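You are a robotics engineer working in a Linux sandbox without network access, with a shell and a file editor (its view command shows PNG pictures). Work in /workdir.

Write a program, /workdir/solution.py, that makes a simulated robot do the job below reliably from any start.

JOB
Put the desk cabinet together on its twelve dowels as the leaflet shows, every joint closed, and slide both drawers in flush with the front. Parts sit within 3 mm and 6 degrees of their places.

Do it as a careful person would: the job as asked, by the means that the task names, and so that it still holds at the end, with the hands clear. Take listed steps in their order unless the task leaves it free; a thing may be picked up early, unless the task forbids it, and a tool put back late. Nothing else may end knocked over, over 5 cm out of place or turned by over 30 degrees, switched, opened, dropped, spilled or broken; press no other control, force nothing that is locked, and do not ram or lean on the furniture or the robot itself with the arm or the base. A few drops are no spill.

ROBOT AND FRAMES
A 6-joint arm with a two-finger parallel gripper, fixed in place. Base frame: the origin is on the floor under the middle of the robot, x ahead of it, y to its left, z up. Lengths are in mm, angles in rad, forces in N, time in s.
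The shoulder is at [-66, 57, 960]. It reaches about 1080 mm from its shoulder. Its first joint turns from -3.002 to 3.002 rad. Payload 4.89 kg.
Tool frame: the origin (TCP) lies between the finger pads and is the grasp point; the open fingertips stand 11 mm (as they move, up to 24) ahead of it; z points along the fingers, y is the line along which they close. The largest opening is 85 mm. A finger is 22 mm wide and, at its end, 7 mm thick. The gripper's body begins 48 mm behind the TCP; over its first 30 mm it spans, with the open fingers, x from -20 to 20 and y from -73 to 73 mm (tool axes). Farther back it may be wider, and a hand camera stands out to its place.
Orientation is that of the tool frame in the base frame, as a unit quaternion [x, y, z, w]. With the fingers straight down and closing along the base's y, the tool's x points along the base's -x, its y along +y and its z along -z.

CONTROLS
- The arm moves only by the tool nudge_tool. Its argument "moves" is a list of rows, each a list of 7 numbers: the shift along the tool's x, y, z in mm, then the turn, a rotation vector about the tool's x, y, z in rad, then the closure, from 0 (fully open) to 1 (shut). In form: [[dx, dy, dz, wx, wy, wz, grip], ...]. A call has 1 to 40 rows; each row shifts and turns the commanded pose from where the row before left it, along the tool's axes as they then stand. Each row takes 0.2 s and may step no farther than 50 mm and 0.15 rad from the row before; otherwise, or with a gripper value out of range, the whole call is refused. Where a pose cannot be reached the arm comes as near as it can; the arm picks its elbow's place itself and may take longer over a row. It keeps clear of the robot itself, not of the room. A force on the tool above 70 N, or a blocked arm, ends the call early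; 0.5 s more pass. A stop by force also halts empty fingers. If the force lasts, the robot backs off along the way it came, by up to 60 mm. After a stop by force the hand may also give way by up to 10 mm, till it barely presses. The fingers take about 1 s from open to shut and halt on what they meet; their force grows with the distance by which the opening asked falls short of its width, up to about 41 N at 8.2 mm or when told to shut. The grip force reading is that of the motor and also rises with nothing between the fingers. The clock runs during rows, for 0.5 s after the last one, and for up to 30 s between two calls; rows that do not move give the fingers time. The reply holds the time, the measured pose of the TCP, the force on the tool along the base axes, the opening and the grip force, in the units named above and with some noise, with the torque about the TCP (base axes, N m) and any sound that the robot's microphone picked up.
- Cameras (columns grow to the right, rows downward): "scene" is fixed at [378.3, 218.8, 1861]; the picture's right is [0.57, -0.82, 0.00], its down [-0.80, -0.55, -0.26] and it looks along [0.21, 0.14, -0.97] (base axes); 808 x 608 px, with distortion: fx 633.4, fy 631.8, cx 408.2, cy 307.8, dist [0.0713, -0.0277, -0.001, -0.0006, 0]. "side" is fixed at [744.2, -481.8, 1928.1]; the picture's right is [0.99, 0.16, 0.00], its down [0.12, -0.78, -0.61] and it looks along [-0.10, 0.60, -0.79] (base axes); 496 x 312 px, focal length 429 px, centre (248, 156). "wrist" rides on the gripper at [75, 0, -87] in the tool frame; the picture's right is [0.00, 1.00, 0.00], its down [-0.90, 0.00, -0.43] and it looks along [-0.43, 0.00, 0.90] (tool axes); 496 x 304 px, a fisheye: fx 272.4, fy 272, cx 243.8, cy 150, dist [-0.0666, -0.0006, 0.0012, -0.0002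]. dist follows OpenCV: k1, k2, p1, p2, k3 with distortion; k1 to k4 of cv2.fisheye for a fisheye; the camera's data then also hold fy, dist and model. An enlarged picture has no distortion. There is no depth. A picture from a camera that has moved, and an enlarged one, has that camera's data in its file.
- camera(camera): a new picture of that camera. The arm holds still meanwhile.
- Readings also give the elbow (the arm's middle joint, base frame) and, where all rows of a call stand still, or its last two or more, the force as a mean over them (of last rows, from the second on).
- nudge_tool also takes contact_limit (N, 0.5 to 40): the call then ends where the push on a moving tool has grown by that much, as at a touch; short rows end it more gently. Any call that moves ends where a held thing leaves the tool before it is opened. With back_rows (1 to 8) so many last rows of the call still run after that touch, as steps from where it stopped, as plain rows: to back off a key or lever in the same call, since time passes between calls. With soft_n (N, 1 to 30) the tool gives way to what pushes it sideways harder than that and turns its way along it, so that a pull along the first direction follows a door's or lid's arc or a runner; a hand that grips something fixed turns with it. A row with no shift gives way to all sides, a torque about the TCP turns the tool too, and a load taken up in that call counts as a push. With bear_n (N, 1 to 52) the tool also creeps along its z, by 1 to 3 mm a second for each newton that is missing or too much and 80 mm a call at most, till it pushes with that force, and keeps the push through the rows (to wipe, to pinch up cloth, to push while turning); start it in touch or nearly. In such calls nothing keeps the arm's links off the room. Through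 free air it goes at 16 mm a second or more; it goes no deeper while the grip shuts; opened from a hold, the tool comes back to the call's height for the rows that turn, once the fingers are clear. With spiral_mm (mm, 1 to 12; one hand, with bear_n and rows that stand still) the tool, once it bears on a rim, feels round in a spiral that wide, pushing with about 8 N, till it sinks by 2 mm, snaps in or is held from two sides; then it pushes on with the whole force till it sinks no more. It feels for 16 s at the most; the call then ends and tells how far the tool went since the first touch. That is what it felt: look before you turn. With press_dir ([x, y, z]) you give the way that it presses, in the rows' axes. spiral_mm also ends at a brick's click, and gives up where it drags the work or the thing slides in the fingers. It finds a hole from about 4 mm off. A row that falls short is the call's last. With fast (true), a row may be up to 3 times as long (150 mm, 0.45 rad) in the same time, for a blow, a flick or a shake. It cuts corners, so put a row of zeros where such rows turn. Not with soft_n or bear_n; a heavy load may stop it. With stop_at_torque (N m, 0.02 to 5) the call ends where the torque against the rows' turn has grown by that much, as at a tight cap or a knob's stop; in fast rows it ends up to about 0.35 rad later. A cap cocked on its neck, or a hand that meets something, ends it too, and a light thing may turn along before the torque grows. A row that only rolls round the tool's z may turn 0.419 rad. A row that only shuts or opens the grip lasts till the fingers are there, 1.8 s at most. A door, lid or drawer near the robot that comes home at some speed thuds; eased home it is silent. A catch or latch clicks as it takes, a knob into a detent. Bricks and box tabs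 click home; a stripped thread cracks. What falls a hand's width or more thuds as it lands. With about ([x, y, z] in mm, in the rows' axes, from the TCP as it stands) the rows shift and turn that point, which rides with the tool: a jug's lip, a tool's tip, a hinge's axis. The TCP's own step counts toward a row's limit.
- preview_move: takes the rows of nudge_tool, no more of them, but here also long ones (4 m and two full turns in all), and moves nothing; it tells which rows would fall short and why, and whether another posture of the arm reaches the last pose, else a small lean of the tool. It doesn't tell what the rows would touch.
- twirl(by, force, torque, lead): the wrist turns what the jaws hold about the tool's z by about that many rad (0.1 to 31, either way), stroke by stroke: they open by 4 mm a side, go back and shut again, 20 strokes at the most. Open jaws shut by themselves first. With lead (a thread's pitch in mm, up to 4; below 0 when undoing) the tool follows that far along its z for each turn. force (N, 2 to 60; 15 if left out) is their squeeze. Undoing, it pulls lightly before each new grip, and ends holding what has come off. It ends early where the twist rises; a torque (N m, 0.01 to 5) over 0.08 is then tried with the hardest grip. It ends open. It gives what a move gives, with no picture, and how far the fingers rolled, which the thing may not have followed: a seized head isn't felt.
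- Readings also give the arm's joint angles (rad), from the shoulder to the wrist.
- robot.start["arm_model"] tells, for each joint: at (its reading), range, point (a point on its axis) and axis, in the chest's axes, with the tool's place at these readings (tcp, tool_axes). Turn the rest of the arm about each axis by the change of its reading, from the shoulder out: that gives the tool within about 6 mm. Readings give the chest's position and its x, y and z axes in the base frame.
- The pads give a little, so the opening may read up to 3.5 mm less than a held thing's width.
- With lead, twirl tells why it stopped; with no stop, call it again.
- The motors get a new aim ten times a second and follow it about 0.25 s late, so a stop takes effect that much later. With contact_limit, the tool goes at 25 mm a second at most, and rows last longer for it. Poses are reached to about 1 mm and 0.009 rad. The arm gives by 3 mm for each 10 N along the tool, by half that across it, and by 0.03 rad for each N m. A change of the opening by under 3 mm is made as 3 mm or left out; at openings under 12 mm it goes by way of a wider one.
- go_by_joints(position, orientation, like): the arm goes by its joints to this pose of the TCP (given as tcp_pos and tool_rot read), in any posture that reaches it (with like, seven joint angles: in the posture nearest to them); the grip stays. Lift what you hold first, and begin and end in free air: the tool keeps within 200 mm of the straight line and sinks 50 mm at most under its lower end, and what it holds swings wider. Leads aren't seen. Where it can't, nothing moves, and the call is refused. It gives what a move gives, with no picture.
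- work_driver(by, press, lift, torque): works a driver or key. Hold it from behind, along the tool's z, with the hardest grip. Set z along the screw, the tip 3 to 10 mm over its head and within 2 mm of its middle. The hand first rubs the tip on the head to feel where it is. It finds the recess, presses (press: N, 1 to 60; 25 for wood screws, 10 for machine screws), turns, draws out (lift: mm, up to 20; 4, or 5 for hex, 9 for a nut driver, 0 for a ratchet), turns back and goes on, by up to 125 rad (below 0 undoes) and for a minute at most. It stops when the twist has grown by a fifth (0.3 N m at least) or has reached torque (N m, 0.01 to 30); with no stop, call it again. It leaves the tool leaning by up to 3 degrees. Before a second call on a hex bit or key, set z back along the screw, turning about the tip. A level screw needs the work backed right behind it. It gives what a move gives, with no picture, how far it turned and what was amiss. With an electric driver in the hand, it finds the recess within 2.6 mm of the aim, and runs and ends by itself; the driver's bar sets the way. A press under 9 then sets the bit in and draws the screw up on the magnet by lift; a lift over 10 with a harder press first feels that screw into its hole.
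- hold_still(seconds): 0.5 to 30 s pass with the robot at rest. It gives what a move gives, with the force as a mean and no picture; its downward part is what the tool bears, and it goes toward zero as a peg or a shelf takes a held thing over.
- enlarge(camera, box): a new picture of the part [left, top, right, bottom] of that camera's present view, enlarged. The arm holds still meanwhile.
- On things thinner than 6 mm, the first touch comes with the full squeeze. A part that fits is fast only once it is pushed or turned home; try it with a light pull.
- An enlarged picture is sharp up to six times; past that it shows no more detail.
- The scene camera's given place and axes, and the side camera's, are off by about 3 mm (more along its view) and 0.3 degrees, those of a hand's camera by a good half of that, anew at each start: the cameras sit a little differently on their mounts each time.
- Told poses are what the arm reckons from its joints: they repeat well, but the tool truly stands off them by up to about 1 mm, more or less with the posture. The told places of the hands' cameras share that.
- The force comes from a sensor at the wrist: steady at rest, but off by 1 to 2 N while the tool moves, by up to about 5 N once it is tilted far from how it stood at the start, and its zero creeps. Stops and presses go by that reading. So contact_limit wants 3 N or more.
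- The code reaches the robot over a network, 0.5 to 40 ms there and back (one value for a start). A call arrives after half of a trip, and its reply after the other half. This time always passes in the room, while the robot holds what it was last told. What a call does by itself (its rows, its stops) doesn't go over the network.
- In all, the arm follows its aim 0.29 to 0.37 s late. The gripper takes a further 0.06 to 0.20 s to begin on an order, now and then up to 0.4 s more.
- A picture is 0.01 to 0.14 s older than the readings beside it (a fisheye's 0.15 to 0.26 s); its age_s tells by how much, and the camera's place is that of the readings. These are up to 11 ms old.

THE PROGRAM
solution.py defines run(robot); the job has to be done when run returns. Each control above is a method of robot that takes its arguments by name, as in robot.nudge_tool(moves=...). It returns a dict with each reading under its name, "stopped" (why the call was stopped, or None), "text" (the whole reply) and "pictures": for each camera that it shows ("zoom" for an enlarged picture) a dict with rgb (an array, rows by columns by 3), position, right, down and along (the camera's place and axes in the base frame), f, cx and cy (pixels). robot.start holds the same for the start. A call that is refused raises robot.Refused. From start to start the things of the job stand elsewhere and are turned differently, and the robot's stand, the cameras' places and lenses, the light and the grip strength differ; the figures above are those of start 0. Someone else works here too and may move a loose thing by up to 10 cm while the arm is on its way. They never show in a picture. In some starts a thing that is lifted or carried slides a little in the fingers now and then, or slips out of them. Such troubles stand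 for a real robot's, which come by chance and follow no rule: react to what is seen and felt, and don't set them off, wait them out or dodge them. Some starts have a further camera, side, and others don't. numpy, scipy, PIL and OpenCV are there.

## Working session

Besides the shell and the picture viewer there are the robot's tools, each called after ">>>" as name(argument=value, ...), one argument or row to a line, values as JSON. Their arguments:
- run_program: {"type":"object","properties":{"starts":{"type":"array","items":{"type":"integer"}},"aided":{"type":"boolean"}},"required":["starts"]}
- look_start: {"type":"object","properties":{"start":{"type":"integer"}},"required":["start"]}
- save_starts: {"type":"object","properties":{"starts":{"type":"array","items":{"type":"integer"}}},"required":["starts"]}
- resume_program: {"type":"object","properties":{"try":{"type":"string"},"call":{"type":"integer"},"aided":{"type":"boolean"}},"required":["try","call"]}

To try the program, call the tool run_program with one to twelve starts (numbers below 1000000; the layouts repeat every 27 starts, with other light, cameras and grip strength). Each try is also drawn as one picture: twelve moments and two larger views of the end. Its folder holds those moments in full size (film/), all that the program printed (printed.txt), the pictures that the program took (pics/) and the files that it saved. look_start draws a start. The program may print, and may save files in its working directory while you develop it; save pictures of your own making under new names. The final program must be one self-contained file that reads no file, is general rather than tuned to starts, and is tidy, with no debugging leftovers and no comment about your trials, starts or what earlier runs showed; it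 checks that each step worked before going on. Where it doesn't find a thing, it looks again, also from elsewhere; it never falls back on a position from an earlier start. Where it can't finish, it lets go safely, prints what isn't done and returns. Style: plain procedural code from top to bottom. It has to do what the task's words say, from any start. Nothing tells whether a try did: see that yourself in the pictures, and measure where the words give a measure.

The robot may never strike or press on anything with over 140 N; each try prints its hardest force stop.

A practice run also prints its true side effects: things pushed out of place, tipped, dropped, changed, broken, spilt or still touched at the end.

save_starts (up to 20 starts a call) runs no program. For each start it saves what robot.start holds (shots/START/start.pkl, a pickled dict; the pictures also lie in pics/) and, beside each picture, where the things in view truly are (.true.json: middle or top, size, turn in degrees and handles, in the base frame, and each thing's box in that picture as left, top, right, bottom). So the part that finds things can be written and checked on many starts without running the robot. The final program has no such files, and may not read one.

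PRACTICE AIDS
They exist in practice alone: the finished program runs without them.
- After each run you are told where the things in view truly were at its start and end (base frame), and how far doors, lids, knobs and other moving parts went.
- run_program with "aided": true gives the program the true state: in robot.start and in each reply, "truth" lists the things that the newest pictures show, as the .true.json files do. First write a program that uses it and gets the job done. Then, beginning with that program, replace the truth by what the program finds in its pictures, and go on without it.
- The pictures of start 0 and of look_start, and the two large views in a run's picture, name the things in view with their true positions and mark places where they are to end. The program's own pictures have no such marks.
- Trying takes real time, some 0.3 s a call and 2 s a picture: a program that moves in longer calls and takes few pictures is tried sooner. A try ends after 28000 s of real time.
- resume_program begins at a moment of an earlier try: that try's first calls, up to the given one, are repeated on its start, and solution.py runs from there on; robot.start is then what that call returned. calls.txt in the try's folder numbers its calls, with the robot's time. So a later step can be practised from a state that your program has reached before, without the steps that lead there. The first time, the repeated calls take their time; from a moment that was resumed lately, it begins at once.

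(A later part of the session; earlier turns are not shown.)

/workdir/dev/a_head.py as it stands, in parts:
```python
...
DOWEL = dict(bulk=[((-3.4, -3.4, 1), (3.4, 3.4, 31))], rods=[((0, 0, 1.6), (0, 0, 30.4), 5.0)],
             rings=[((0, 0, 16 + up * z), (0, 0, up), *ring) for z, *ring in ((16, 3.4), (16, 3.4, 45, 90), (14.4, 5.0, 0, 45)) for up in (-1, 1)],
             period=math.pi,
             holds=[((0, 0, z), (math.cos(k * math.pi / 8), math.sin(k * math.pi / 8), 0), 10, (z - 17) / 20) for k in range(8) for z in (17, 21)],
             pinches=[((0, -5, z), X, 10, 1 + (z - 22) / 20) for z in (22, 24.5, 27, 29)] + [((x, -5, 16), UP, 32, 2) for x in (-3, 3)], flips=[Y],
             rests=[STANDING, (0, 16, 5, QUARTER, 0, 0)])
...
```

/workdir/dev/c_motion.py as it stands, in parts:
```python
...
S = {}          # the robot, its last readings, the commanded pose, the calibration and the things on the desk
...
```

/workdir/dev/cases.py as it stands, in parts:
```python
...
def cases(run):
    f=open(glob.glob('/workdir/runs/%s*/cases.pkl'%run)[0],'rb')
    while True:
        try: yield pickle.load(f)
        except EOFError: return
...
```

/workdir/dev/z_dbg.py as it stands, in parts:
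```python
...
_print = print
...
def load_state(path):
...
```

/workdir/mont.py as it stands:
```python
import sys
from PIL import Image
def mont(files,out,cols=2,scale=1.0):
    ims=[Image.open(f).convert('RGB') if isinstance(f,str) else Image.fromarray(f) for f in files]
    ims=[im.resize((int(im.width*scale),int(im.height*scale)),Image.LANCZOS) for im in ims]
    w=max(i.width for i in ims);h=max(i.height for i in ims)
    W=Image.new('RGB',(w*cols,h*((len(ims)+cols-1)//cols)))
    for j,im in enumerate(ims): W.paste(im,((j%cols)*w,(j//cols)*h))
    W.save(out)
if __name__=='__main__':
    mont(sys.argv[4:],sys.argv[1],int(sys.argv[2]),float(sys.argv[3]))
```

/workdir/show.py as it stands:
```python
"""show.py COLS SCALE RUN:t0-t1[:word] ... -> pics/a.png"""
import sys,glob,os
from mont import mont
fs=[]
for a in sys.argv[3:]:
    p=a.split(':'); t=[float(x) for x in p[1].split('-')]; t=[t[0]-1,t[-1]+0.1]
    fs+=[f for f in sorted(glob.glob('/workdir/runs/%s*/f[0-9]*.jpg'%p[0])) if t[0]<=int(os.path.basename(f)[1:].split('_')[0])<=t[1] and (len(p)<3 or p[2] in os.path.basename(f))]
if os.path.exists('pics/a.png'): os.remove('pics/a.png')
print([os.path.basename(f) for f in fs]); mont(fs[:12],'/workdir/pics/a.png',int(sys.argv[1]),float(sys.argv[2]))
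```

```bash
cd /workdir; sed -n 160,200p runs/038_start65/log.txt | cut -c1-330; awk '$2>455 && $2<490' runs/038_start65/calls.txt; python3 show.py 3 0.8 038_start65:450-490
```

```text
[393] pick upright 3 lean 0 room 8.0 [ 0.   0.  58.9]  
[400]   look upright 3 [-0.1 -0.9 -0.3] 4 0.95
[405]   gripped 17.9 [-0.3  0.2  0.3]
[412]   in hand upright 3 [ 0.1 -0.4  0.6] [-0.9  0.4  0.8] 0.91
[412]   look base [ 0.3 -0.6 -0.6] 3 0.79
[412]   look base [ 0.3 -0.6 -0.6] 3 0.79
[412]   look base [ 0.3 -0.6 -0.6] 3 0.79
[417]   lowered -0.5 [0.1 0.4]
[424]   pressed 0.05
[425] === step 11 make room for the drawers (True,) real 356 cpu 27
[425] === step 12 back panel (-54.0,) real 356 cpu 27
[425] pick back panel 2 lean 0 room 7.9 [ 0.   0.  68.9]  
[433]   look rack [ 0.6 -1.3  0. ] 0 0.89
[433]   look rack [ 0.6 -1.3 -0. ] 0 0.89
[433]   seat back panel 2 [0.  0.3 0.1] [ 2.6  0.2 -0.6] 0.97
[437]   gripped 3.8 [-0.4 -0.1 -0.1]
[448]   in hand back panel 2 [ 0.  -0.5  0.4] [ 0.3  8.4 -0.8] 0.81
[448]   look base [-0.1  0.5 -0.7] -3 0.87
[448]   look base [-0.1  0.6 -0.7] -3 0.87
[448]   base alone [-0.3  0.2  0.1] 2 0.96
[448]   seat upright 2 [0.1 0.4 0. ] [-10.5   1.   -3.1] 0.9
[448]   seat upright 1 [-0.   0.4  0.2] [ 4.5 -0.4  2.7] 0.85
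[464]   lowered -0.1 [ 0. -0.]
[471]      mv {'contact_limit': 4} p [568.4 328.5 844.2] F [-0.3 -0.6 -0.3] M [0.1, -0.06, 0.0] w 5.8 stops so far: 1, the hardest at 169 N / stopped in row 8: the force on the tool passed its limit at 169 N (the readings are from after the stop); the commanded pose is now the measured one
[471]   pressed 0.55
[472]      mv {} p [568.9 329.  855.6] F [-0.5 -0.1 -0.6] M [0.02, -0.07, -0.01] w 0.0 stops so far: 1, the hardest at 169 N
[472] === step 13 back panel (54.0,) real 408 cpu 28
[472] pick back panel 1 lean 0 room 7.9 [ 0.   0.  68.9]  
[480]      mv {} p [936.6 100.7 869.3] F [-0.2  0.  -0.5] M [0.01, -0.04, 0.0] w 20.8 stops so far: 1, the hardest at 169 N
[482]      mv {} p [934.9  99.7 870.4] F [ 0.1  0.  -0.8] M [-0.01, 0.01, 0.02] w 20.8 stops so far: 1, the hardest at 169 N
[482]   look rack [-0.2  0.1  0.1] 1 0.91
[482]   look rack [-0.2  0.1  0.1] 1 0.91
[482]   seat back panel 1 [0.1 0.  0.1] [-1.9 -0.  -0.3] 0.97
[483]      mv {} p [934.8  99.9 845.9] F [-0.3  0.3  0.1] M [-0.02, -0.05, 0.01] w 20.8 stops so far: 1, the hardest at 169 N
[485]      mv {'contact_limit': 5} p [934.9  99.7 815. ] F [-0.1 -0.2 -0.5] M [0.06, 0.0, 0.03] w 20.8 stops so far: 1, the hardest at 169 N
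[486]      mv {} p [934.9  99.7 815. ] F [ 0.1 -0.2 -0.2] M [0.06, 0.03, 0.03] w 3.8 stops so far: 1, the hardest at 169 N
[486]   gripped 3.8 [ 0.1 -0.2 -0.2]
[488]      mv {} p [934.6  99.4 840.5] F [-0.8 -0.3 -1.1] M [0.06, -0.13, 0.02] w 3.8 stops so far: 1, the hardest at 169 N
[496]      mv {} p [632.9 417.7 923.1] F [-0.3 -1.  -1. ] M [0.16, -0.04, 0.0] w 3.8 stops so far: 1, the hardest at 169 N
[498]      mv {} p [632.7 417.5 905.6] F [-0.7 -0.3 -0.7] M [0.09, -0.09, 0.02] w 3.8 stops so far: 1, the hardest at 169 N
[498]   in hand back panel 1 [ 0.  -0.4  0.1] [ 1.8 18.9 -1.3] 0.56
256 460.8 s nudge_tool
257 462.2 s nudge_tool
258 464.4 s nudge_tool
259 465.8 s nudge_tool
260 466.9 s nudge_tool
261 467.7 s nudge_tool
262 468.9 s nudge_tool
263 471.2 s nudge_tool
264 472.0 s nudge_tool
265 479.5 s nudge_tool
266 480.3 s go_by_joints
267 481.8 s nudge_tool
268 481.8 s enlarge
269 482.9 s nudge_tool
270 484.7 s nudge_tool
271 486.3 s nudge_tool
272 487.6 s nudge_tool
['f0481_038_rack.jpg']
```

View /workdir/pics/a.png

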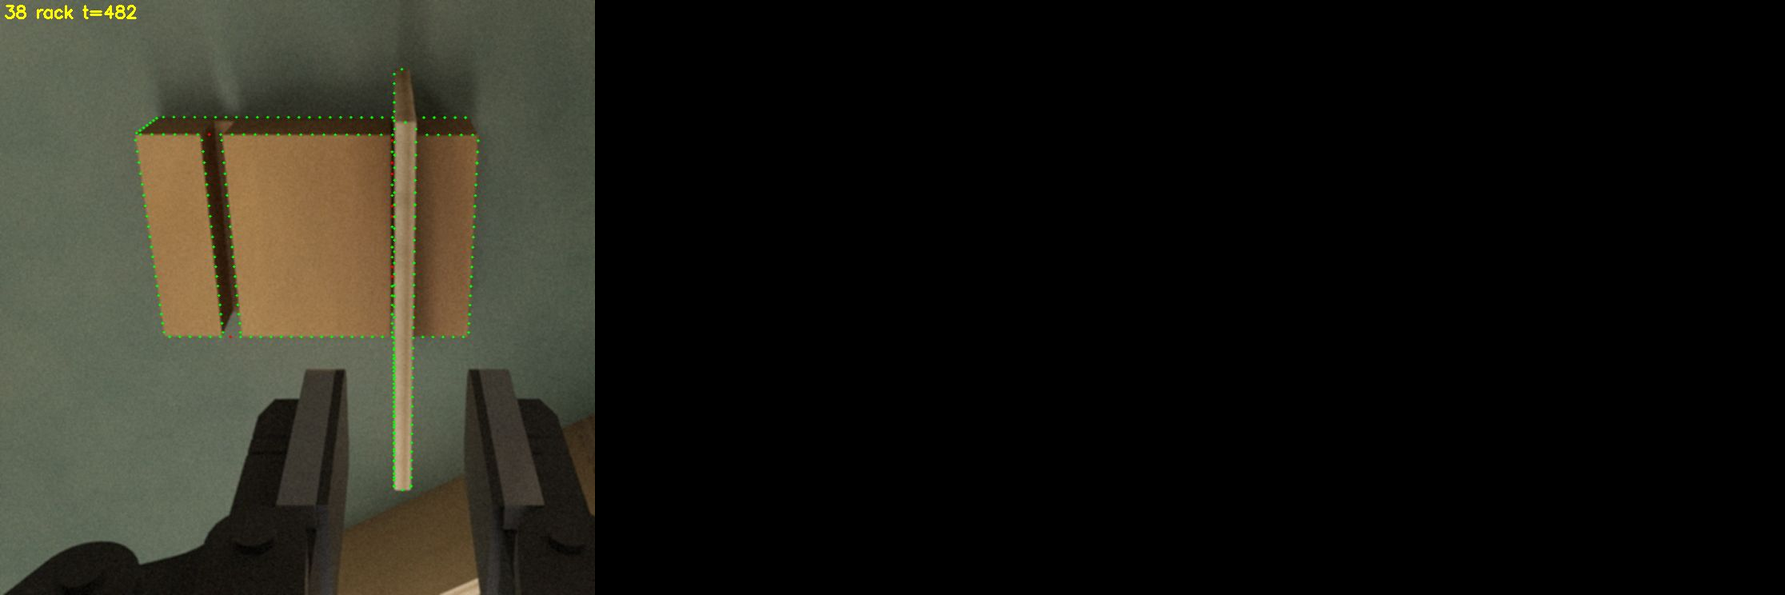

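```bash
cd /workdir; for f in runs/*/log.txt; do grep -H -B4 -A3 "passed its limit" $f | grep -v 037_ | cut -c1-300; done; echo; grep -c pressed runs/*/log.txt | awk -F: '{s+=$2} END{print s}'
```

```text
runs/022_start6/log.txt-[327]        press 6.66 [-1.7  0.5 19.1]
runs/022_start6/log.txt-[329]        press 6.06 [-2.9 -3.  36.4]
runs/022_start6/log.txt-[330]        press 3.56 [-4.7 -4.8 42.7]
runs/022_start6/log.txt-[332]        press 3.16 [-5.4 -6.  47.6]
runs/022_start6/log.txt:[332]      mv {} p [654.5 558.1 804.2] F [-0.2 -0.5  2.7] M [-0.05, 0.08, 0.02] w 0.0 stops so far: 1, the hardest at 70 N / stopped in row 3: the force on the tool passed its limit at 70 N (the readings are from after the stop); the commanded pose is now the measured one
runs/022_start6/log.txt:[332] !!!! lower dowel: the arm stopped in row 3: the force on the tool passed its limit at 70 N (the readings are from after the stop); the commanded pose is now the measured one
runs/022_start6/log.txt-[337]      mv {'contact_limit': 15} p [655.1 558.7 837.4] F [-0.3  0.5 -0.9] M [-0.09, -0.03, 0.01] w 0.0 stops so far: 1, the hardest at 70 N
runs/022_start6/log.txt-[341]      mv {} p [  64.4  517.8 1007. ] F [ 0.7  0.7 -1. ] M [-0.1, 0.13, 0.01] w 0.0 stops so far: 1, the hardest at 70 N
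runs/022_start6/log.txt-[343]      mv {} p [  64.6  517.8 1007.8] F [ 0.7  0.3 -0.7] M [-0.04, 0.13, 0.0] w 0.0 stops so far: 1, the hardest at 70 N
runs/023_start12/log.txt-[438]   look base [ 0.  -0.4 -0.1] 2 0.82
runs/023_start12/log.txt-[438]   seat upright 1 [ 0. -0.  0.] [-0.  0. -0.] 0.0
runs/023_start12/log.txt-[438]   seat upright 3 [-0.   0.2 -0.1] [1.9 2.  0.3] 0.93
runs/023_start12/log.txt-[454]   lowered 0.1 [ 0.1 -0.8]
runs/023_start12/log.txt:[463]      mv {'contact_limit': 4} p [732.2 306.8 843.6] F [-0.2  0.2  0.4] M [-0.02, -0.02, -0.01] w 0.0 stops so far: 1, the hardest at 70 N / stopped in row 7: the force on the tool passed its limit at 70 N (the readings are from after the stop); the commanded pose is now
runs/023_start12/log.txt-[463]   touch 0.12
runs/023_start12/log.txt-[465]      mv {} p [732.6 306.5 843.2] F [-0.3  0.4 17.1] M [0.03, -0.1, -0.01] w 0.0 stops so far: 1, the hardest at 70 N
runs/023_start12/log.txt-[465]        press -0.08 [-0.1  0.2 16.7]
--
runs/038_start65/log.txt-[448]   base alone [-0.3  0.2  0.1] 2 0.96
runs/038_start65/log.txt-[448]   seat upright 2 [0.1 0.4 0. ] [-10.5   1.   -3.1] 0.9
runs/038_start65/log.txt-[448]   seat upright 1 [-0.   0.4  0.2] [ 4.5 -0.4  2.7] 0.85
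runs/038_start65/log.txt-[464]   lowered -0.1 [ 0. -0.]
runs/038_start65/log.txt:[471]      mv {'contact_limit': 4} p [568.4 328.5 844.2] F [-0.3 -0.6 -0.3] M [0.1, -0.06, 0.0] w 5.8 stops so far: 1, the hardest at 169 N / stopped in row 8: the force on the tool passed its limit at 169 N (the readings are from after the stop); the commanded pose is now t
runs/038_start65/log.txt-[471]   pressed 0.55
runs/038_start65/log.txt-[472]      mv {} p [568.9 329.  855.6] F [-0.5 -0.1 -0.6] M [0.02, -0.07, -0.01] w 0.0 stops so far: 1, the hardest at 169 N
runs/038_start65/log.txt-[472] === step 13 back panel (54.0,) real 408 cpu 28

773
```

```bash
cd /workdir; awk '/=== step 7/,/=== step 20/' runs/038_start63/log.txt | grep -v "look \|check " | cut -c1-200; python3 show.py 3 0.85 038_start63:825-970
```

```text
[278] === step 7 middle upright (0,) real 245 cpu 15
[278] pick upright 3 lean 0 room 8.0 [ 0.   0.  58.9]  
[289]   gripped 18.1 [-0.7  0.2  0.3]
[294]   in hand upright 3 [ 0.2 -0.3  0.4] [-0.6 -2.7  1.3] 0.91
[299]   lowered -0.3 [ 0.4 -0.3]
[306]   pressed -0.42
[307] === step 8 bring the cabinet within reach (False,) real 267 cpu 15
[307] === step 9 outer upright (-108.0,) real 267 cpu 15
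[307] pick upright 1 lean 0 room 8.0 [ 0.   0.  58.9]  
[318]   gripped 18.1 [-0.3  0.1  0.8]
[322]   in hand upright 1 [ 0.1 -0.4  0.4] [-0.9 -1.5  2.3] 0.92
[326]   lowered 17.0 [ 0.2 -0.1]
[328]        press 14.48 [0.  0.5 0.1]
[330]        press 11.78 [-0.1  0.1  0.3]
[332]        press 8.98 [-0.1  0.3  0.1]
[333]        press 5.58 [-0.3  0.4  0.4]
[335]        press 2.28 [-0.2  0.2  0.4]
[337]        press -0.12 [-0.2  0.4  0.9]
[345]   pressed -0.32
[346] === step 10 outer upright (108.0,) real 302 cpu 16
[346] pick upright 2 lean 10 room 8.0 [-26.2   0.   58.6]  
[357]   gripped 18.1 [-0.5 -0.4 -0.2]
[362]   in hand upright 2 [ 0.1 -0.5  0.5] [-0.9 -5.6  4.5] 0.86
[362]   in hand upright 2 [-0.  -0.5  0.6] [-0.8 -4.6  4.6] 0.87
[367]   lowered -0.4 [ 0.4 -0.5]
[374]   pressed -0.32
[375] === step 11 make room for the drawers (True,) real 329 cpu 16
[382] slide cabinet [-15. -15.   0.] 14.323944878270593 5
[382] pick upright 3 lean 0 room 8.0 [ 0.   0.  58.9]  
[390]   seat upright 3 [-0.1 -0.2  0. ] [0.2 4.8 1. ] 0.95
[394]   gripped 18.1 [-0.1  0.1  1. ]
[403] === step 12 back panel (-54.0,) real 370 cpu 18
[403] pick back panel 2 lean 0 room 7.9 [ 0.   0.  68.9]  
[410]   seat back panel 2 [ 0.  -0.1 -0. ] [-0.9 -0.  -1. ] 0.97
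[415]   gripped 4.1 [-0.1  0.2  0.3]
[420]   in hand back panel 2 [ 0.  -0.4 -0.1] [-0.7 -0.3 -1.1] 0.97
[420]   base alone [ 0.6 -0.1 -0.2] 3 0.98
[420]   seat upright 1 [-0.5  0.2  0.1] [ -1.3  -1.5 -12.1] 0.81
[420]   seat upright 3 [-0.3 -0.6 -0. ] [-1.8  0.2 -3. ] 0.94
[436]   lowered 0.2 [-0.3 -0.5]
[443]   pressed -0.02
[444] === step 13 back panel (54.0,) real 418 cpu 19
[444] pick back panel 1 lean 0 room 7.9 [ 0.   0.  68.9]  
[450]   seat back panel 1 [ 0.1 -0.  -0. ] [-0.9 -0.1 -0.5] 0.97
[455]   gripped 4.1 [-0.1  0.  -0.3]
[470]   in hand back panel 1 [ 0.1 -0.4  0.5] [-0.8 -1.8 -1.3] 0.92
[470]   base alone [-0. -0. -0.] 2 0.97
[470]   seat upright 3 [-0.2  0.5 -0. ] [ 1.7 -0.2 -0.6] 0.94
[470]   seat upright 2 [ 0.7 -0.1  0. ] [ -0.1  -0.2 -16.7] 0.94
[486]   lowered -0.8 [ 0.4 -0.2]
[493]   pressed -0.22
[494] === step 14 upper dowel (-108.0, -40.0, True) real 468 cpu 20
[494] pick dowel 7 lean 0 room 5.6 [ 0.  0. 41.]  
[501]   seat dowel 7 [-0.  -0.2  0. ] [ 0.6  0.1 -0. ] 0.74
[505]   gripped 9.9 [0.3 0.2 0.2]
[511]   in hand dowel 7 [-0.  -0.5 -0.2] [ 5.7 -0.  -0. ] 0.9
[511]   base alone [ 0.  -0.  -0.2] -2 0.95
[511]   seat upright 1 [ 0.1  0.1 -0.1] [-0.1 -0.2  7. ] 0.96
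[515]   lowered 7.6 [0.7 0.2]
[517]        press 7.52 [1.9 1.4 4.5]
[519]        press 7.42 [-1.  -1.3 10.9]
[537]      mv {'bear_n': 10, 'spiral_mm': 3, 'press_dir': [-0.003849569859593148, -0.005673440539309361, 0.9999764961659566]} p [723.8 290.8 855.8] F [-1.3  1.4  8.2] M [0.01, 0.12, -0.06] w 9.9 the t
[538]   lowered 2.2 [-0.2  0.4]
[540]        press 2.22 [-0.3  2.3  9.3]
[542]        press 2.12 [-1.7  1.9 17.5]
[543]   in hand dowel 7 [-0.1  0.1 -0.7] [ 0.  -0.7 -0. ] 0.9
[550]   touch 13.57
[552]        press 13.27 [-0.6  0.3 20.5]
[554]        press 6.47 [ 0.5  0.3 26.5]
[556]        press -0.73 [-3.6  1.3 35.2]
[557]   pressed -0.13
[557] === step 15 upper dowel (-108.0, 40.0, True) real 604 cpu 21
[557] pick dowel 8 lean 0 room 5.6 [ 0.  0. 41.]  
[565]   seat dowel 8 [-0.  -0.2  0. ] [ 0.5  0.2 -0. ] 0.72
[570]   gripped 9.9 [0.4 0.4 0.1]
[576]   in hand dowel 8 [ 0.  -0.4  0.3] [-1.3  2.6  0. ] 0.94
[576]   base alone [ 0.  -0.3  0. ] -2 0.9
[576]   seat upright 1 [ 1.1  0.5 -0.2] [ 0.7 -2.2 11.3] 0.89
[580]   lowered 8.1 [0.1 0.1]
[582]        press 7.96 [0.  1.2 6.3]
[584]        press 7.86 [ 0.9  0.6 12. ]
[602]      mv {'bear_n': 10, 'spiral_mm': 3, 'press_dir': [-0.0014025650894628162, 0.0013257636852630594, 0.9999981375791769]} p [653.1 252.2 856.5] F [3.6 2.8 6.7] M [0.1, -0.26, -0.04] w 9.9 the too
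[603]   lowered 3.2 [-0.6 -0.1]
[605]        press 2.96 [0.9 2.8 9.9]
[607]        press 2.86 [ 0.9  2.  15.8]
[608]   in hand dowel 8 [-0.  -0.  -0.4] [ 0.1 -0.5 -0. ] 0.97
[615]   touch 14.15
[617]        press 13.45 [-0.8  0.3 21.8]
[619]        press 5.75 [-0.3  0.8 27.1]
[620]        press -0.25 [-3.1  0.3 36.7]
[622]   pressed 0.05
[622] === step 16 upper dowel (0.0, -40.0, True) real 741 cpu 21
[622] pick dowel 2 lean 0 room 5.6 [ 0.  0. 41.]  
[630]   seat dowel 2 [-0.1 -0.2  0. ] [ 0.6  0.1 -0. ] 0.73
[634]   gripped 9.9 [-0.1  0.  -0.1]
[639]   in hand dowel 2 [-0.  -0.3 -0.1] [-0.4 -7.  -0. ] 0.88
[639]   base alone [-0.  -0.4 -0. ] 3 0.97
[639]   seat upright 3 [0.2 0.4 0. ] [ 0.3 -0.5 -0.7] 0.94
[643]   lowered 7.7 [-0.1  0.1]
[645]        press 7.74 [-1.5 -0.8  6.4]
[647]        press 5.74 [2.2 0.9 7.5]
[649]        press 4.74 [-2.5 -1.  11.6]
[650]        press 4.64 [1.1 0.2 9.9]
[653]        press 4.64 [-2.7 -1.   9.5]
[655]        press 3.04 [ 0.2 -0.1 12.2]
[656]        press 2.94 [-0.7 -0.6 16.9]
[657]   in hand dowel 2 [-0.  -0.2 -0.1] [ 0.1 -0.  -0. ] 0.93
[664]   touch 13.54
[666]        press 11.94 [ 0.1 -0.2 17.9]
[668]        press 3.44 [ 0.2  1.7 22.4]
[670]        press -0.76 [-2.9  0.9 36.8]
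[671]   pressed -0.36
[672] === step 17 upper dowel (0.0, 40.0, True) real 839 cpu 22
[672] pick dowel 1 lean 0 room 5.6 [ 0.  0. 41.]  
[678]   seat dowel 1 [-0.  -0.3  0. ] [ 0.8  0.4 -0. ] 0.75
[683]   gripped 9.9 [0.6 0.1 0.6]
[688]   in hand dowel 1 [ 0.  -0.5  0.4] [5.8 6.4 0. ] 0.91
[688]   base alone [ 0.3 -0.4 -0.1] 4 0.89
[688]   seat upright 3 [ 0.2 -0.1  0.1] [-0.3  0.9  1.6] 0.84
[692]   lowered 4.4 [-0.3 -0.1]
[694]        press 2.55 [-0.6  0.   6.4]
[696]        press -0.05 [ 0.4  1.2 10.5]
[704]   touch 11.09
[706]        press 5.29 [ 0.4 -0.3  9.2]
[708]        press -0.31 [ 0.   1.6 19.2]
[709]   pressed -0.11
[710] === step 18 upper dowel (108.0, -40.0, True) real 901 cpu 23
[710] pick dowel 3 lean 0 room 5.6 [ 0.  0. 41.]  
[716]   seat dowel 3 [-0.1 -0.2  0. ] [ 0.5  0.  -0. ] 0.73
[721]   gripped 9.9 [0.1 0.5 0.5]
[725]   in hand dowel 3 [ 0.  -0.3  0.5] [-0.2 -1.4  0. ] 0.86
[725]   in hand dowel 3 [-0.  -0.2  0.6] [-0.  -2.5  0. ] 0.87
[725]   base alone [-0.  -0.1 -0.3] 0 0.94
[725]   seat upright 2 [-0.1  0.2 -0. ] [-0.1 -0.9  3.3] 0.96
[730]   lowered 7.1 [ 0.  -0.2]
[732]        press 7.11 [-1.4 -0.6  6. ]
[734]        press 5.21 [2.1 0.3 7. ]
[736]        press 4.91 [ 1.4 -0.2 11.5]
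[737]        press 4.01 [-1.6 -1.1 12.5]
[738]        press 4.01 [1.5 0.  9.7]
[739]        press 4.01 [-0.7  0.7 12. ]
[742]        press 3.91 [-0.6  0.3  9.1]
[744]        press 2.71 [ 0.2 -0.6 12.6]
[745]        press 2.71 [-0.4 -1.2 16.7]
[746]   in hand dowel 3 [-0.  -0.2 -0.2] [ 0.1 -0.3 -0. ] 0.97
[753]   touch 13.92
[755]        press 13.12 [ 0.   0.2 18.2]
[757]        press 4.12 [ 0.2  0.3 22.3]
[759]        press -0.68 [-0.3 -1.5 34.2]
[760]   pressed -0.38
[761] === step 19 upper dowel (108.0, 40.0, True) real 1024 cpu 24
[761] pick dowel 4 lean 0 room 5.6 [ 0.  0. 41.]  
[767]   seat dowel 4 [-0.1 -0.1  0. ] [ 0.3  0.  -0. ] 0.73
[772]   gripped 9.9 [ 0.9  0.  -0.2]
[776]   in hand dowel 4 [ 0.  -0.5  0.3] [3.9 2.9 0. ] 0.92
[776]   base alone [ 0.   0.1 -0.1] 2 0.94
[776]   seat upright 2 [ 0.3  0.  -0.1] [-0.6 -0.5 -1.2] 0.88
[780]   lowered 7.2 [0.1 0.1]
[782]        press 6.7 [1.3 0.9 5.4]
[784]        press 5.4 [1.1 1.3 7.5]
[786]        press 4.1 [-0.9 -0.8 11.3]
[787]        press 4.0 [-1.  -0.8 11.2]
[790]        press 4.0 [-1.1  1.2 10. ]
[792]        press 3.1 [ 0.4 -0.7 14.2]
[793]        press 2.6 [-1.6  0.6 15.7]
[794]        press 2.6 [-1.6  0.5 15.8]
[795]   in hand dowel 4 [ 0. -0.  0.] [-0.   0.1  0. ] 0.99
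[802]   touch 13.66
[804]        press 11.46 [-0.1  0.2 18. ]
[806]        press 2.16 [ 0.6  1.1 19.9]
[808]        press -0.74 [-2.3 -0.5 38.7]
[809]   pressed -0.04
[810] === step 20 top () real 1145 cpu 25
['f0832_062_held_top.jpg', 'f0832_063_base.jpg', 'f0850_064_held_top.jpg', 'f0965_065_inspect_top.jpg', 'f0965_066_inspect_top.jpg']
```

View /workdir/pics/a.png

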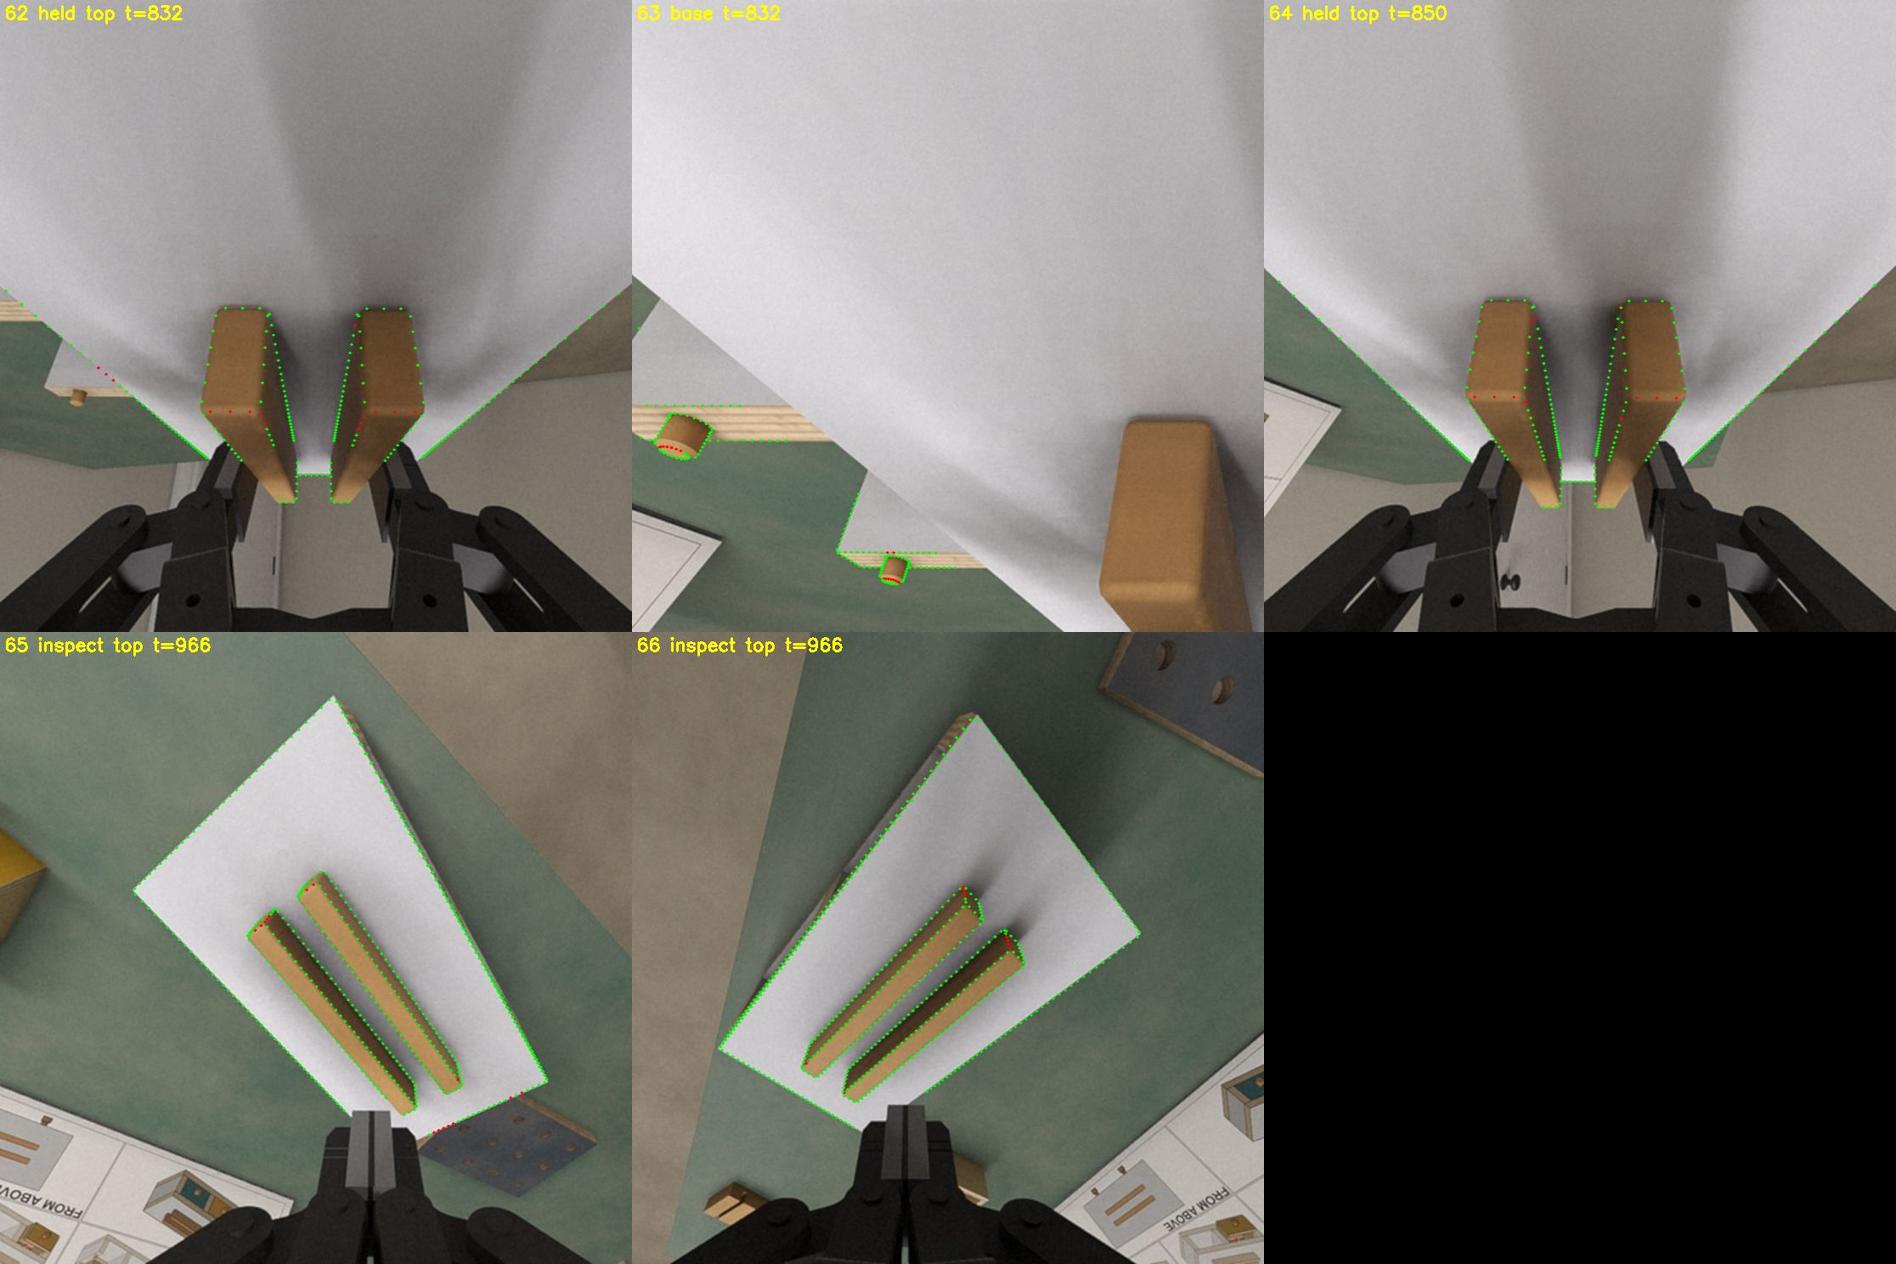

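```bash
cd /workdir; for d in runs/02[1-7]* runs/03[0248]*; do l=$(awk '/=== step .* top/,/=== step .* drawer \(/' $d/log.txt | grep -E "pick top|lowered|bear_n|touch |pressed|!!!!|press " | sed -E 's/^\[[0-9]+\] +//; s/mv .*bear_n.*first touch:/SPIRAL/; s/room.*//; s/press ([-0-9.]+) .*/p\1/' | cut -c1-40 | tr '\n' ' '); [ -n "$l" ] && echo "$(basename $d): $l" | cut -c1-250; done
cat > dev/spread.py <<'E'
exec(open('/workdir/dev/cases.py').read())
for f in sorted(glob.glob('/workdir/runs/03[48]*/state20_*')):
    load_state(f)
    P=np.array([t["seat"][:2,3] for t in S["things"] if t["shape"] is DOWEL and t["seat"][2,3]>40]); P=P[np.lexsort((P[:,1],np.round(P[:,0]/108)))]
    E=P-np.round(P/[108,40])*[108,40]
    _print(f.split('/')[3],"x",E[:,0],"y",E[:,1])
E
python3 dev/spread.py
```

```text
021_start1: pick top lean 0  lowered 9.4 [ 0.1 -0.5] p7.41 p4.01 p1.11 p-0.19 touch -0.51 p-0.51 pressed -0.61 touch -0.51 p-0.41 pressed -0.51 
022_start2: pick top lean 0  lowered -0.2 [ 0.1 -0.2] touch 0.2 p0.2 p0.2 pressed 0.1 touch 0.2 p0.3 p0.2 pressed 0.2 
022_start3: pick top lean 0  lowered -0.1 [0.1 0. ] touch -0.38 p-0.28 pressed -0.38 touch -0.38 p-0.28 pressed -0.38 
022_start5: pick top lean 0  lowered 11.5 [0.6 0.2] p11.38 SPIRAL [1.2, -1.5, -11.8] / stopped in r lowered -0.5 [0.1 0.1] touch 0.17 p0.27 p0.17 pressed 0.17 touch 0.17 p0.27 p0.17 pressed 0.17 
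022_start6: pick top lean 10  lowered 10.1 [-0.   0.3] p7.81 p6.71 p6.51 p6.51 p6.51 p6.31 p5.81 p5.91 touch 7.16 p0.46 p0.36 p0.36 pressed 0.26 touch 0.26 p0.46 p0.36 pressed 0.26 
023_start0: pick top lean 10  !!!! top: the top is not where it was se pick top lean 20  !!!! top: the top slipped in the fingers pick top lean 10  lowered -0.5 [-0.   0.5] touch 0.18 p0.28 p0.18 pressed 0.18 touch 0.18 p0.38 p0.28 pressed 0.18 
023_start10: pick top lean 0  lowered -0.0 [ 0.2 -0.1] touch 0.35 p0.45 p0.35 pressed 0.35 touch 0.45 p0.55 p0.45 pressed 0.45 
023_start11: pick top lean 0  lowered 9.4 [ 0.1 -0.1] p6.97 p4.07 p1.27 p-0.43 touch 0.2 p0.3 p0.2 pressed 0.2 touch 0.4 p0.5 p0.4 pressed 0.4 
023_start12: pick top lean 0  lowered -0.2 [-0.1 -0.2] touch 0.02 p0.12 p0.02 pressed 0.02 touch 0.12 p0.22 p0.22 pressed 0.12 
023_start4: pick top lean 0  lowered 0.2 [-0.1  0.2] touch 0.58 p0.68 p0.68 pressed 0.58 touch 0.58 p0.68 p0.68 pressed 0.58 
023_start7: pick top lean 0  lowered -0.2 [ 0.2 -0.1] touch 0.4 p0.5 p0.4 pressed 0.2 touch 0.1 p0.2 p0.2 p0.2 pressed 0.1 
023_start8: pick top lean 0  lowered -0.1 [ 0.3 -0.1] touch 0.17 p0.17 p0.17 pressed 0.17 touch 0.07 p0.07 p0.07 pressed -0.03 
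023_start9: pick top lean 30  lowered 11.4 [-0.  -0.1] p11.19 p11.09 SPIRAL [-1.3, 0.2, -11.7] / stopped in r lowered -0.2 [0. 0.] touch -0.05 p0.05 p-0.05 pressed -0.15 touch -0.55 p-0.45 pressed -0.55 
027_start13: pick top lean 0  lowered 11.2 [0.4 0.2] p8.76 p5.16 p2.16 p0.06 p-0.24 pressed -0.08 pressed -0.18 
030_start30: pick top lean 0  lowered -0.7 [0.4 0.1] pressed -0.31 pressed -0.41 
030_start34: pick top lean 0  lowered -0.3 [-0.2  0.4] pressed 0.35 pressed 0.55 
030_start39: pick top lean 0  !!!! TEST drop top at [607.3 426.  919.2 !!!! top: the top slipped in the fingers pick top lean 6  lowered -0.5 [0.5 0.2] touch 0.82 p0.82 p0.82 pressed 0.72 touch 0.62 p0.72 p0.72 pressed 0.62 
032_start33: pick top lean 10  lowered 9.9 [-0.2 -0.4] p7.03 p4.63 p1.73 p-0.27 pressed -0.24 pressed -0.14 
034_start27: pick top lean 10  lowered -0.6 [ 0.2 -0.2] pressed 0.04 pressed -0.26 
034_start28: pick top lean 0  lowered 1.4 [0.5 0.4] p0.98 p0.88 p0.88 pressed -0.33 pressed -0.33 
034_start29: pick top lean 0  lowered -0.2 [-0.   0.1] pressed -0.2 pressed -0.3 
034_start31: pick top lean 0  !!!! top: the top slipped in the fingers pick top lean 18  lowered 4.1 [-0.4 -0.1] p0.81 p-0.89 pressed -0.11 pressed -0.01 
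034_start35: pick top lean 0  lowered -0.2 [0.2 0.6] pressed 0.13 pressed 0.23 
034_start37: pick top lean 0  lowered 10.2 [0.2 0. ] p7.45 p5.65 p2.35 p-0.15 pressed 0.41 pressed 0.31 
034_start38: pick top lean 0  lowered -0.0 [ 0.6 -0.1] pressed 0.04 pressed -0.06 
034_start40: pick top lean 0  lowered 0.1 [-0.3  0.3] touch 0.68 p0.78 p0.68 pressed 0.78 touch 0.68 p0.78 p0.78 pressed 0.68 
038_start54: pick top lean 10  lowered -0.4 [0.3 0.2] touch 0.67 p0.77 p0.67 pressed 0.67 pressed 0.37 
038_start56: pick top lean 0  lowered -0.0 [ 0.  -0.5] touch 0.73 p0.83 p0.73 pressed 0.73 touch 0.73 p0.83 p0.73 pressed 0.73 
038_start57: pick top lean 0  lowered -0.2 [-0.3 -0.1] touch 0.68 p0.78 p0.68 pressed 0.68 pressed 0.38 
038_start59: pick top lean 0  lowered 5.8 [ 0.6 -0.3] p1.42 p0.02 p0.02 p-0.08 pressed -0.06 pressed -0.06 
038_start60: pick top lean 10  lowered 0.8 [0.1 0.3] pressed 0.14 pressed -0.26 
038_start63: pick top lean 40  lowered 11.1 [-0.   0.7] p9.25 p6.45 p5.75 p5.75 p5.65 p5.55 touch 1.28 p1.18 p0.98 pressed 1.18 touch 10.28 p7.78 p6.88 p6.78 pressed 7.18 touch 1.18 p1.18 p1.08 p0.98 pressed 1.08 touch 10.58 p7.68 p6.88 p6.58 p6.58 p
038_start64: pick top lean 0  lowered 0.0 [ 0.4 -0.2] pressed 0.05 pressed 0.15 
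038_start65: pick top lean 0  lowered -0.4 [0.3 0. ] pressed 0.15 pressed -0.05 
038_start67: pick top lean 0  lowered 10.5 [-0.4  0. ] p7.93 p4.83 p1.73 p-0.07 pressed 0.34 pressed 0.04 
038_start85: pick top lean 0  lowered 5.1 [ 0.4 -0.2] p1.9 p0.1 p-0.0 pressed 0.24 pressed 0.04 
034_start27 x [-0.4 -0.4  0.2 -0.4  0.1 -0.1] y [ 0.  -0.  -1.  -1.1  0.8  0.7]
034_start28 x [-0.  -0.2 -0.4 -0.5  0.5 -0. ] y [ 0.2  0.2 -0.2 -0.2  0.3  0.4]
034_start29 x [ 0.1 -0.1  0.   0.1 -0.1  0. ] y [-0.1 -0.2  0.1  0.1 -0.6 -0.6]
034_start31 x [ 0.3  0.1  0.2  0.1 -0.1  0.4] y [-0.  -0.   0.3  0.3  1.1  1.1]
034_start35 x [-0.7 -0.7 -0.2 -0.6 -0.1 -0.4] y [-0.  -0.   1.1  1.   0.2  0.2]
034_start37 x [ 0.  -0.   0.4  0.   0.2  0.7] y [-0.9 -0.8  0.8  0.7  1.2  1.3]
034_start38 x [ 1.1 -0.1  0.2 -0.3  0.4  0.6] y [-0.2 -0.2 -0.2 -0.3 -0.2 -0.2]
034_start40 x [-1.8 -1.8 -1.4 -1.2 -1.2 -0.4] y [0.3 0.3 0.4 0.5 0.  0. ]
038_start54 x [-0.1 -0.3  0.1 -0.6 -0.4 -0.6] y [-0.1 -0.1 -0.  -0.1  0.3  0.2]
038_start56 x [ 0.2 -0.2 -0.3 -0.4 -0.4 -0. ] y [-0.4 -0.4 -0.3 -0.3 -0.3 -0.3]
038_start57 x [ 0.1  0.1 -0.3 -0.4  0.   0.3] y [-0.2 -0.1 -0.2 -0.2 -0.4 -0.4]
038_start59 x [ 0.2 -0.1 -0.4 -0.1 -0.7 -0.4] y [-1.1 -1.  -0.2 -0.2  0.1  0.1]
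038_start60 x [ 0.1 -0.2 -0.7  0.3  1.2  0.6] y [ 0.  -0.   0.4  0.2 -0.8 -0.8]
038_start63 x [ 0.8  0.3  0.   0.3 -0.1  1.1] y [-0.5 -0.5  0.1  0.1 -0.8 -0.8]
038_start64 x [ 1.2 -0.   1.2  1.  -0.4  0.2] y [-0.7 -0.7  0.  -0.  -1.  -1. ]
038_start65 x [ 0.8 -0.6 -0.7 -0.7 -0.1  0.2] y [ 0.  -0.  -0.3 -0.4  0.2  0.1]
038_start67 x [-1.4 -1.4 -0.9 -0.8 -0.6 -0.4] y [ 0.5  0.5  0.1  0.2 -0.1 -0.1]
038_start85 x [-1.1 -1.  -0.9 -0.1 -0.6 -0.2] y [-0.1 -0.  -0.2 -0.1 -0.4 -0.4]
```

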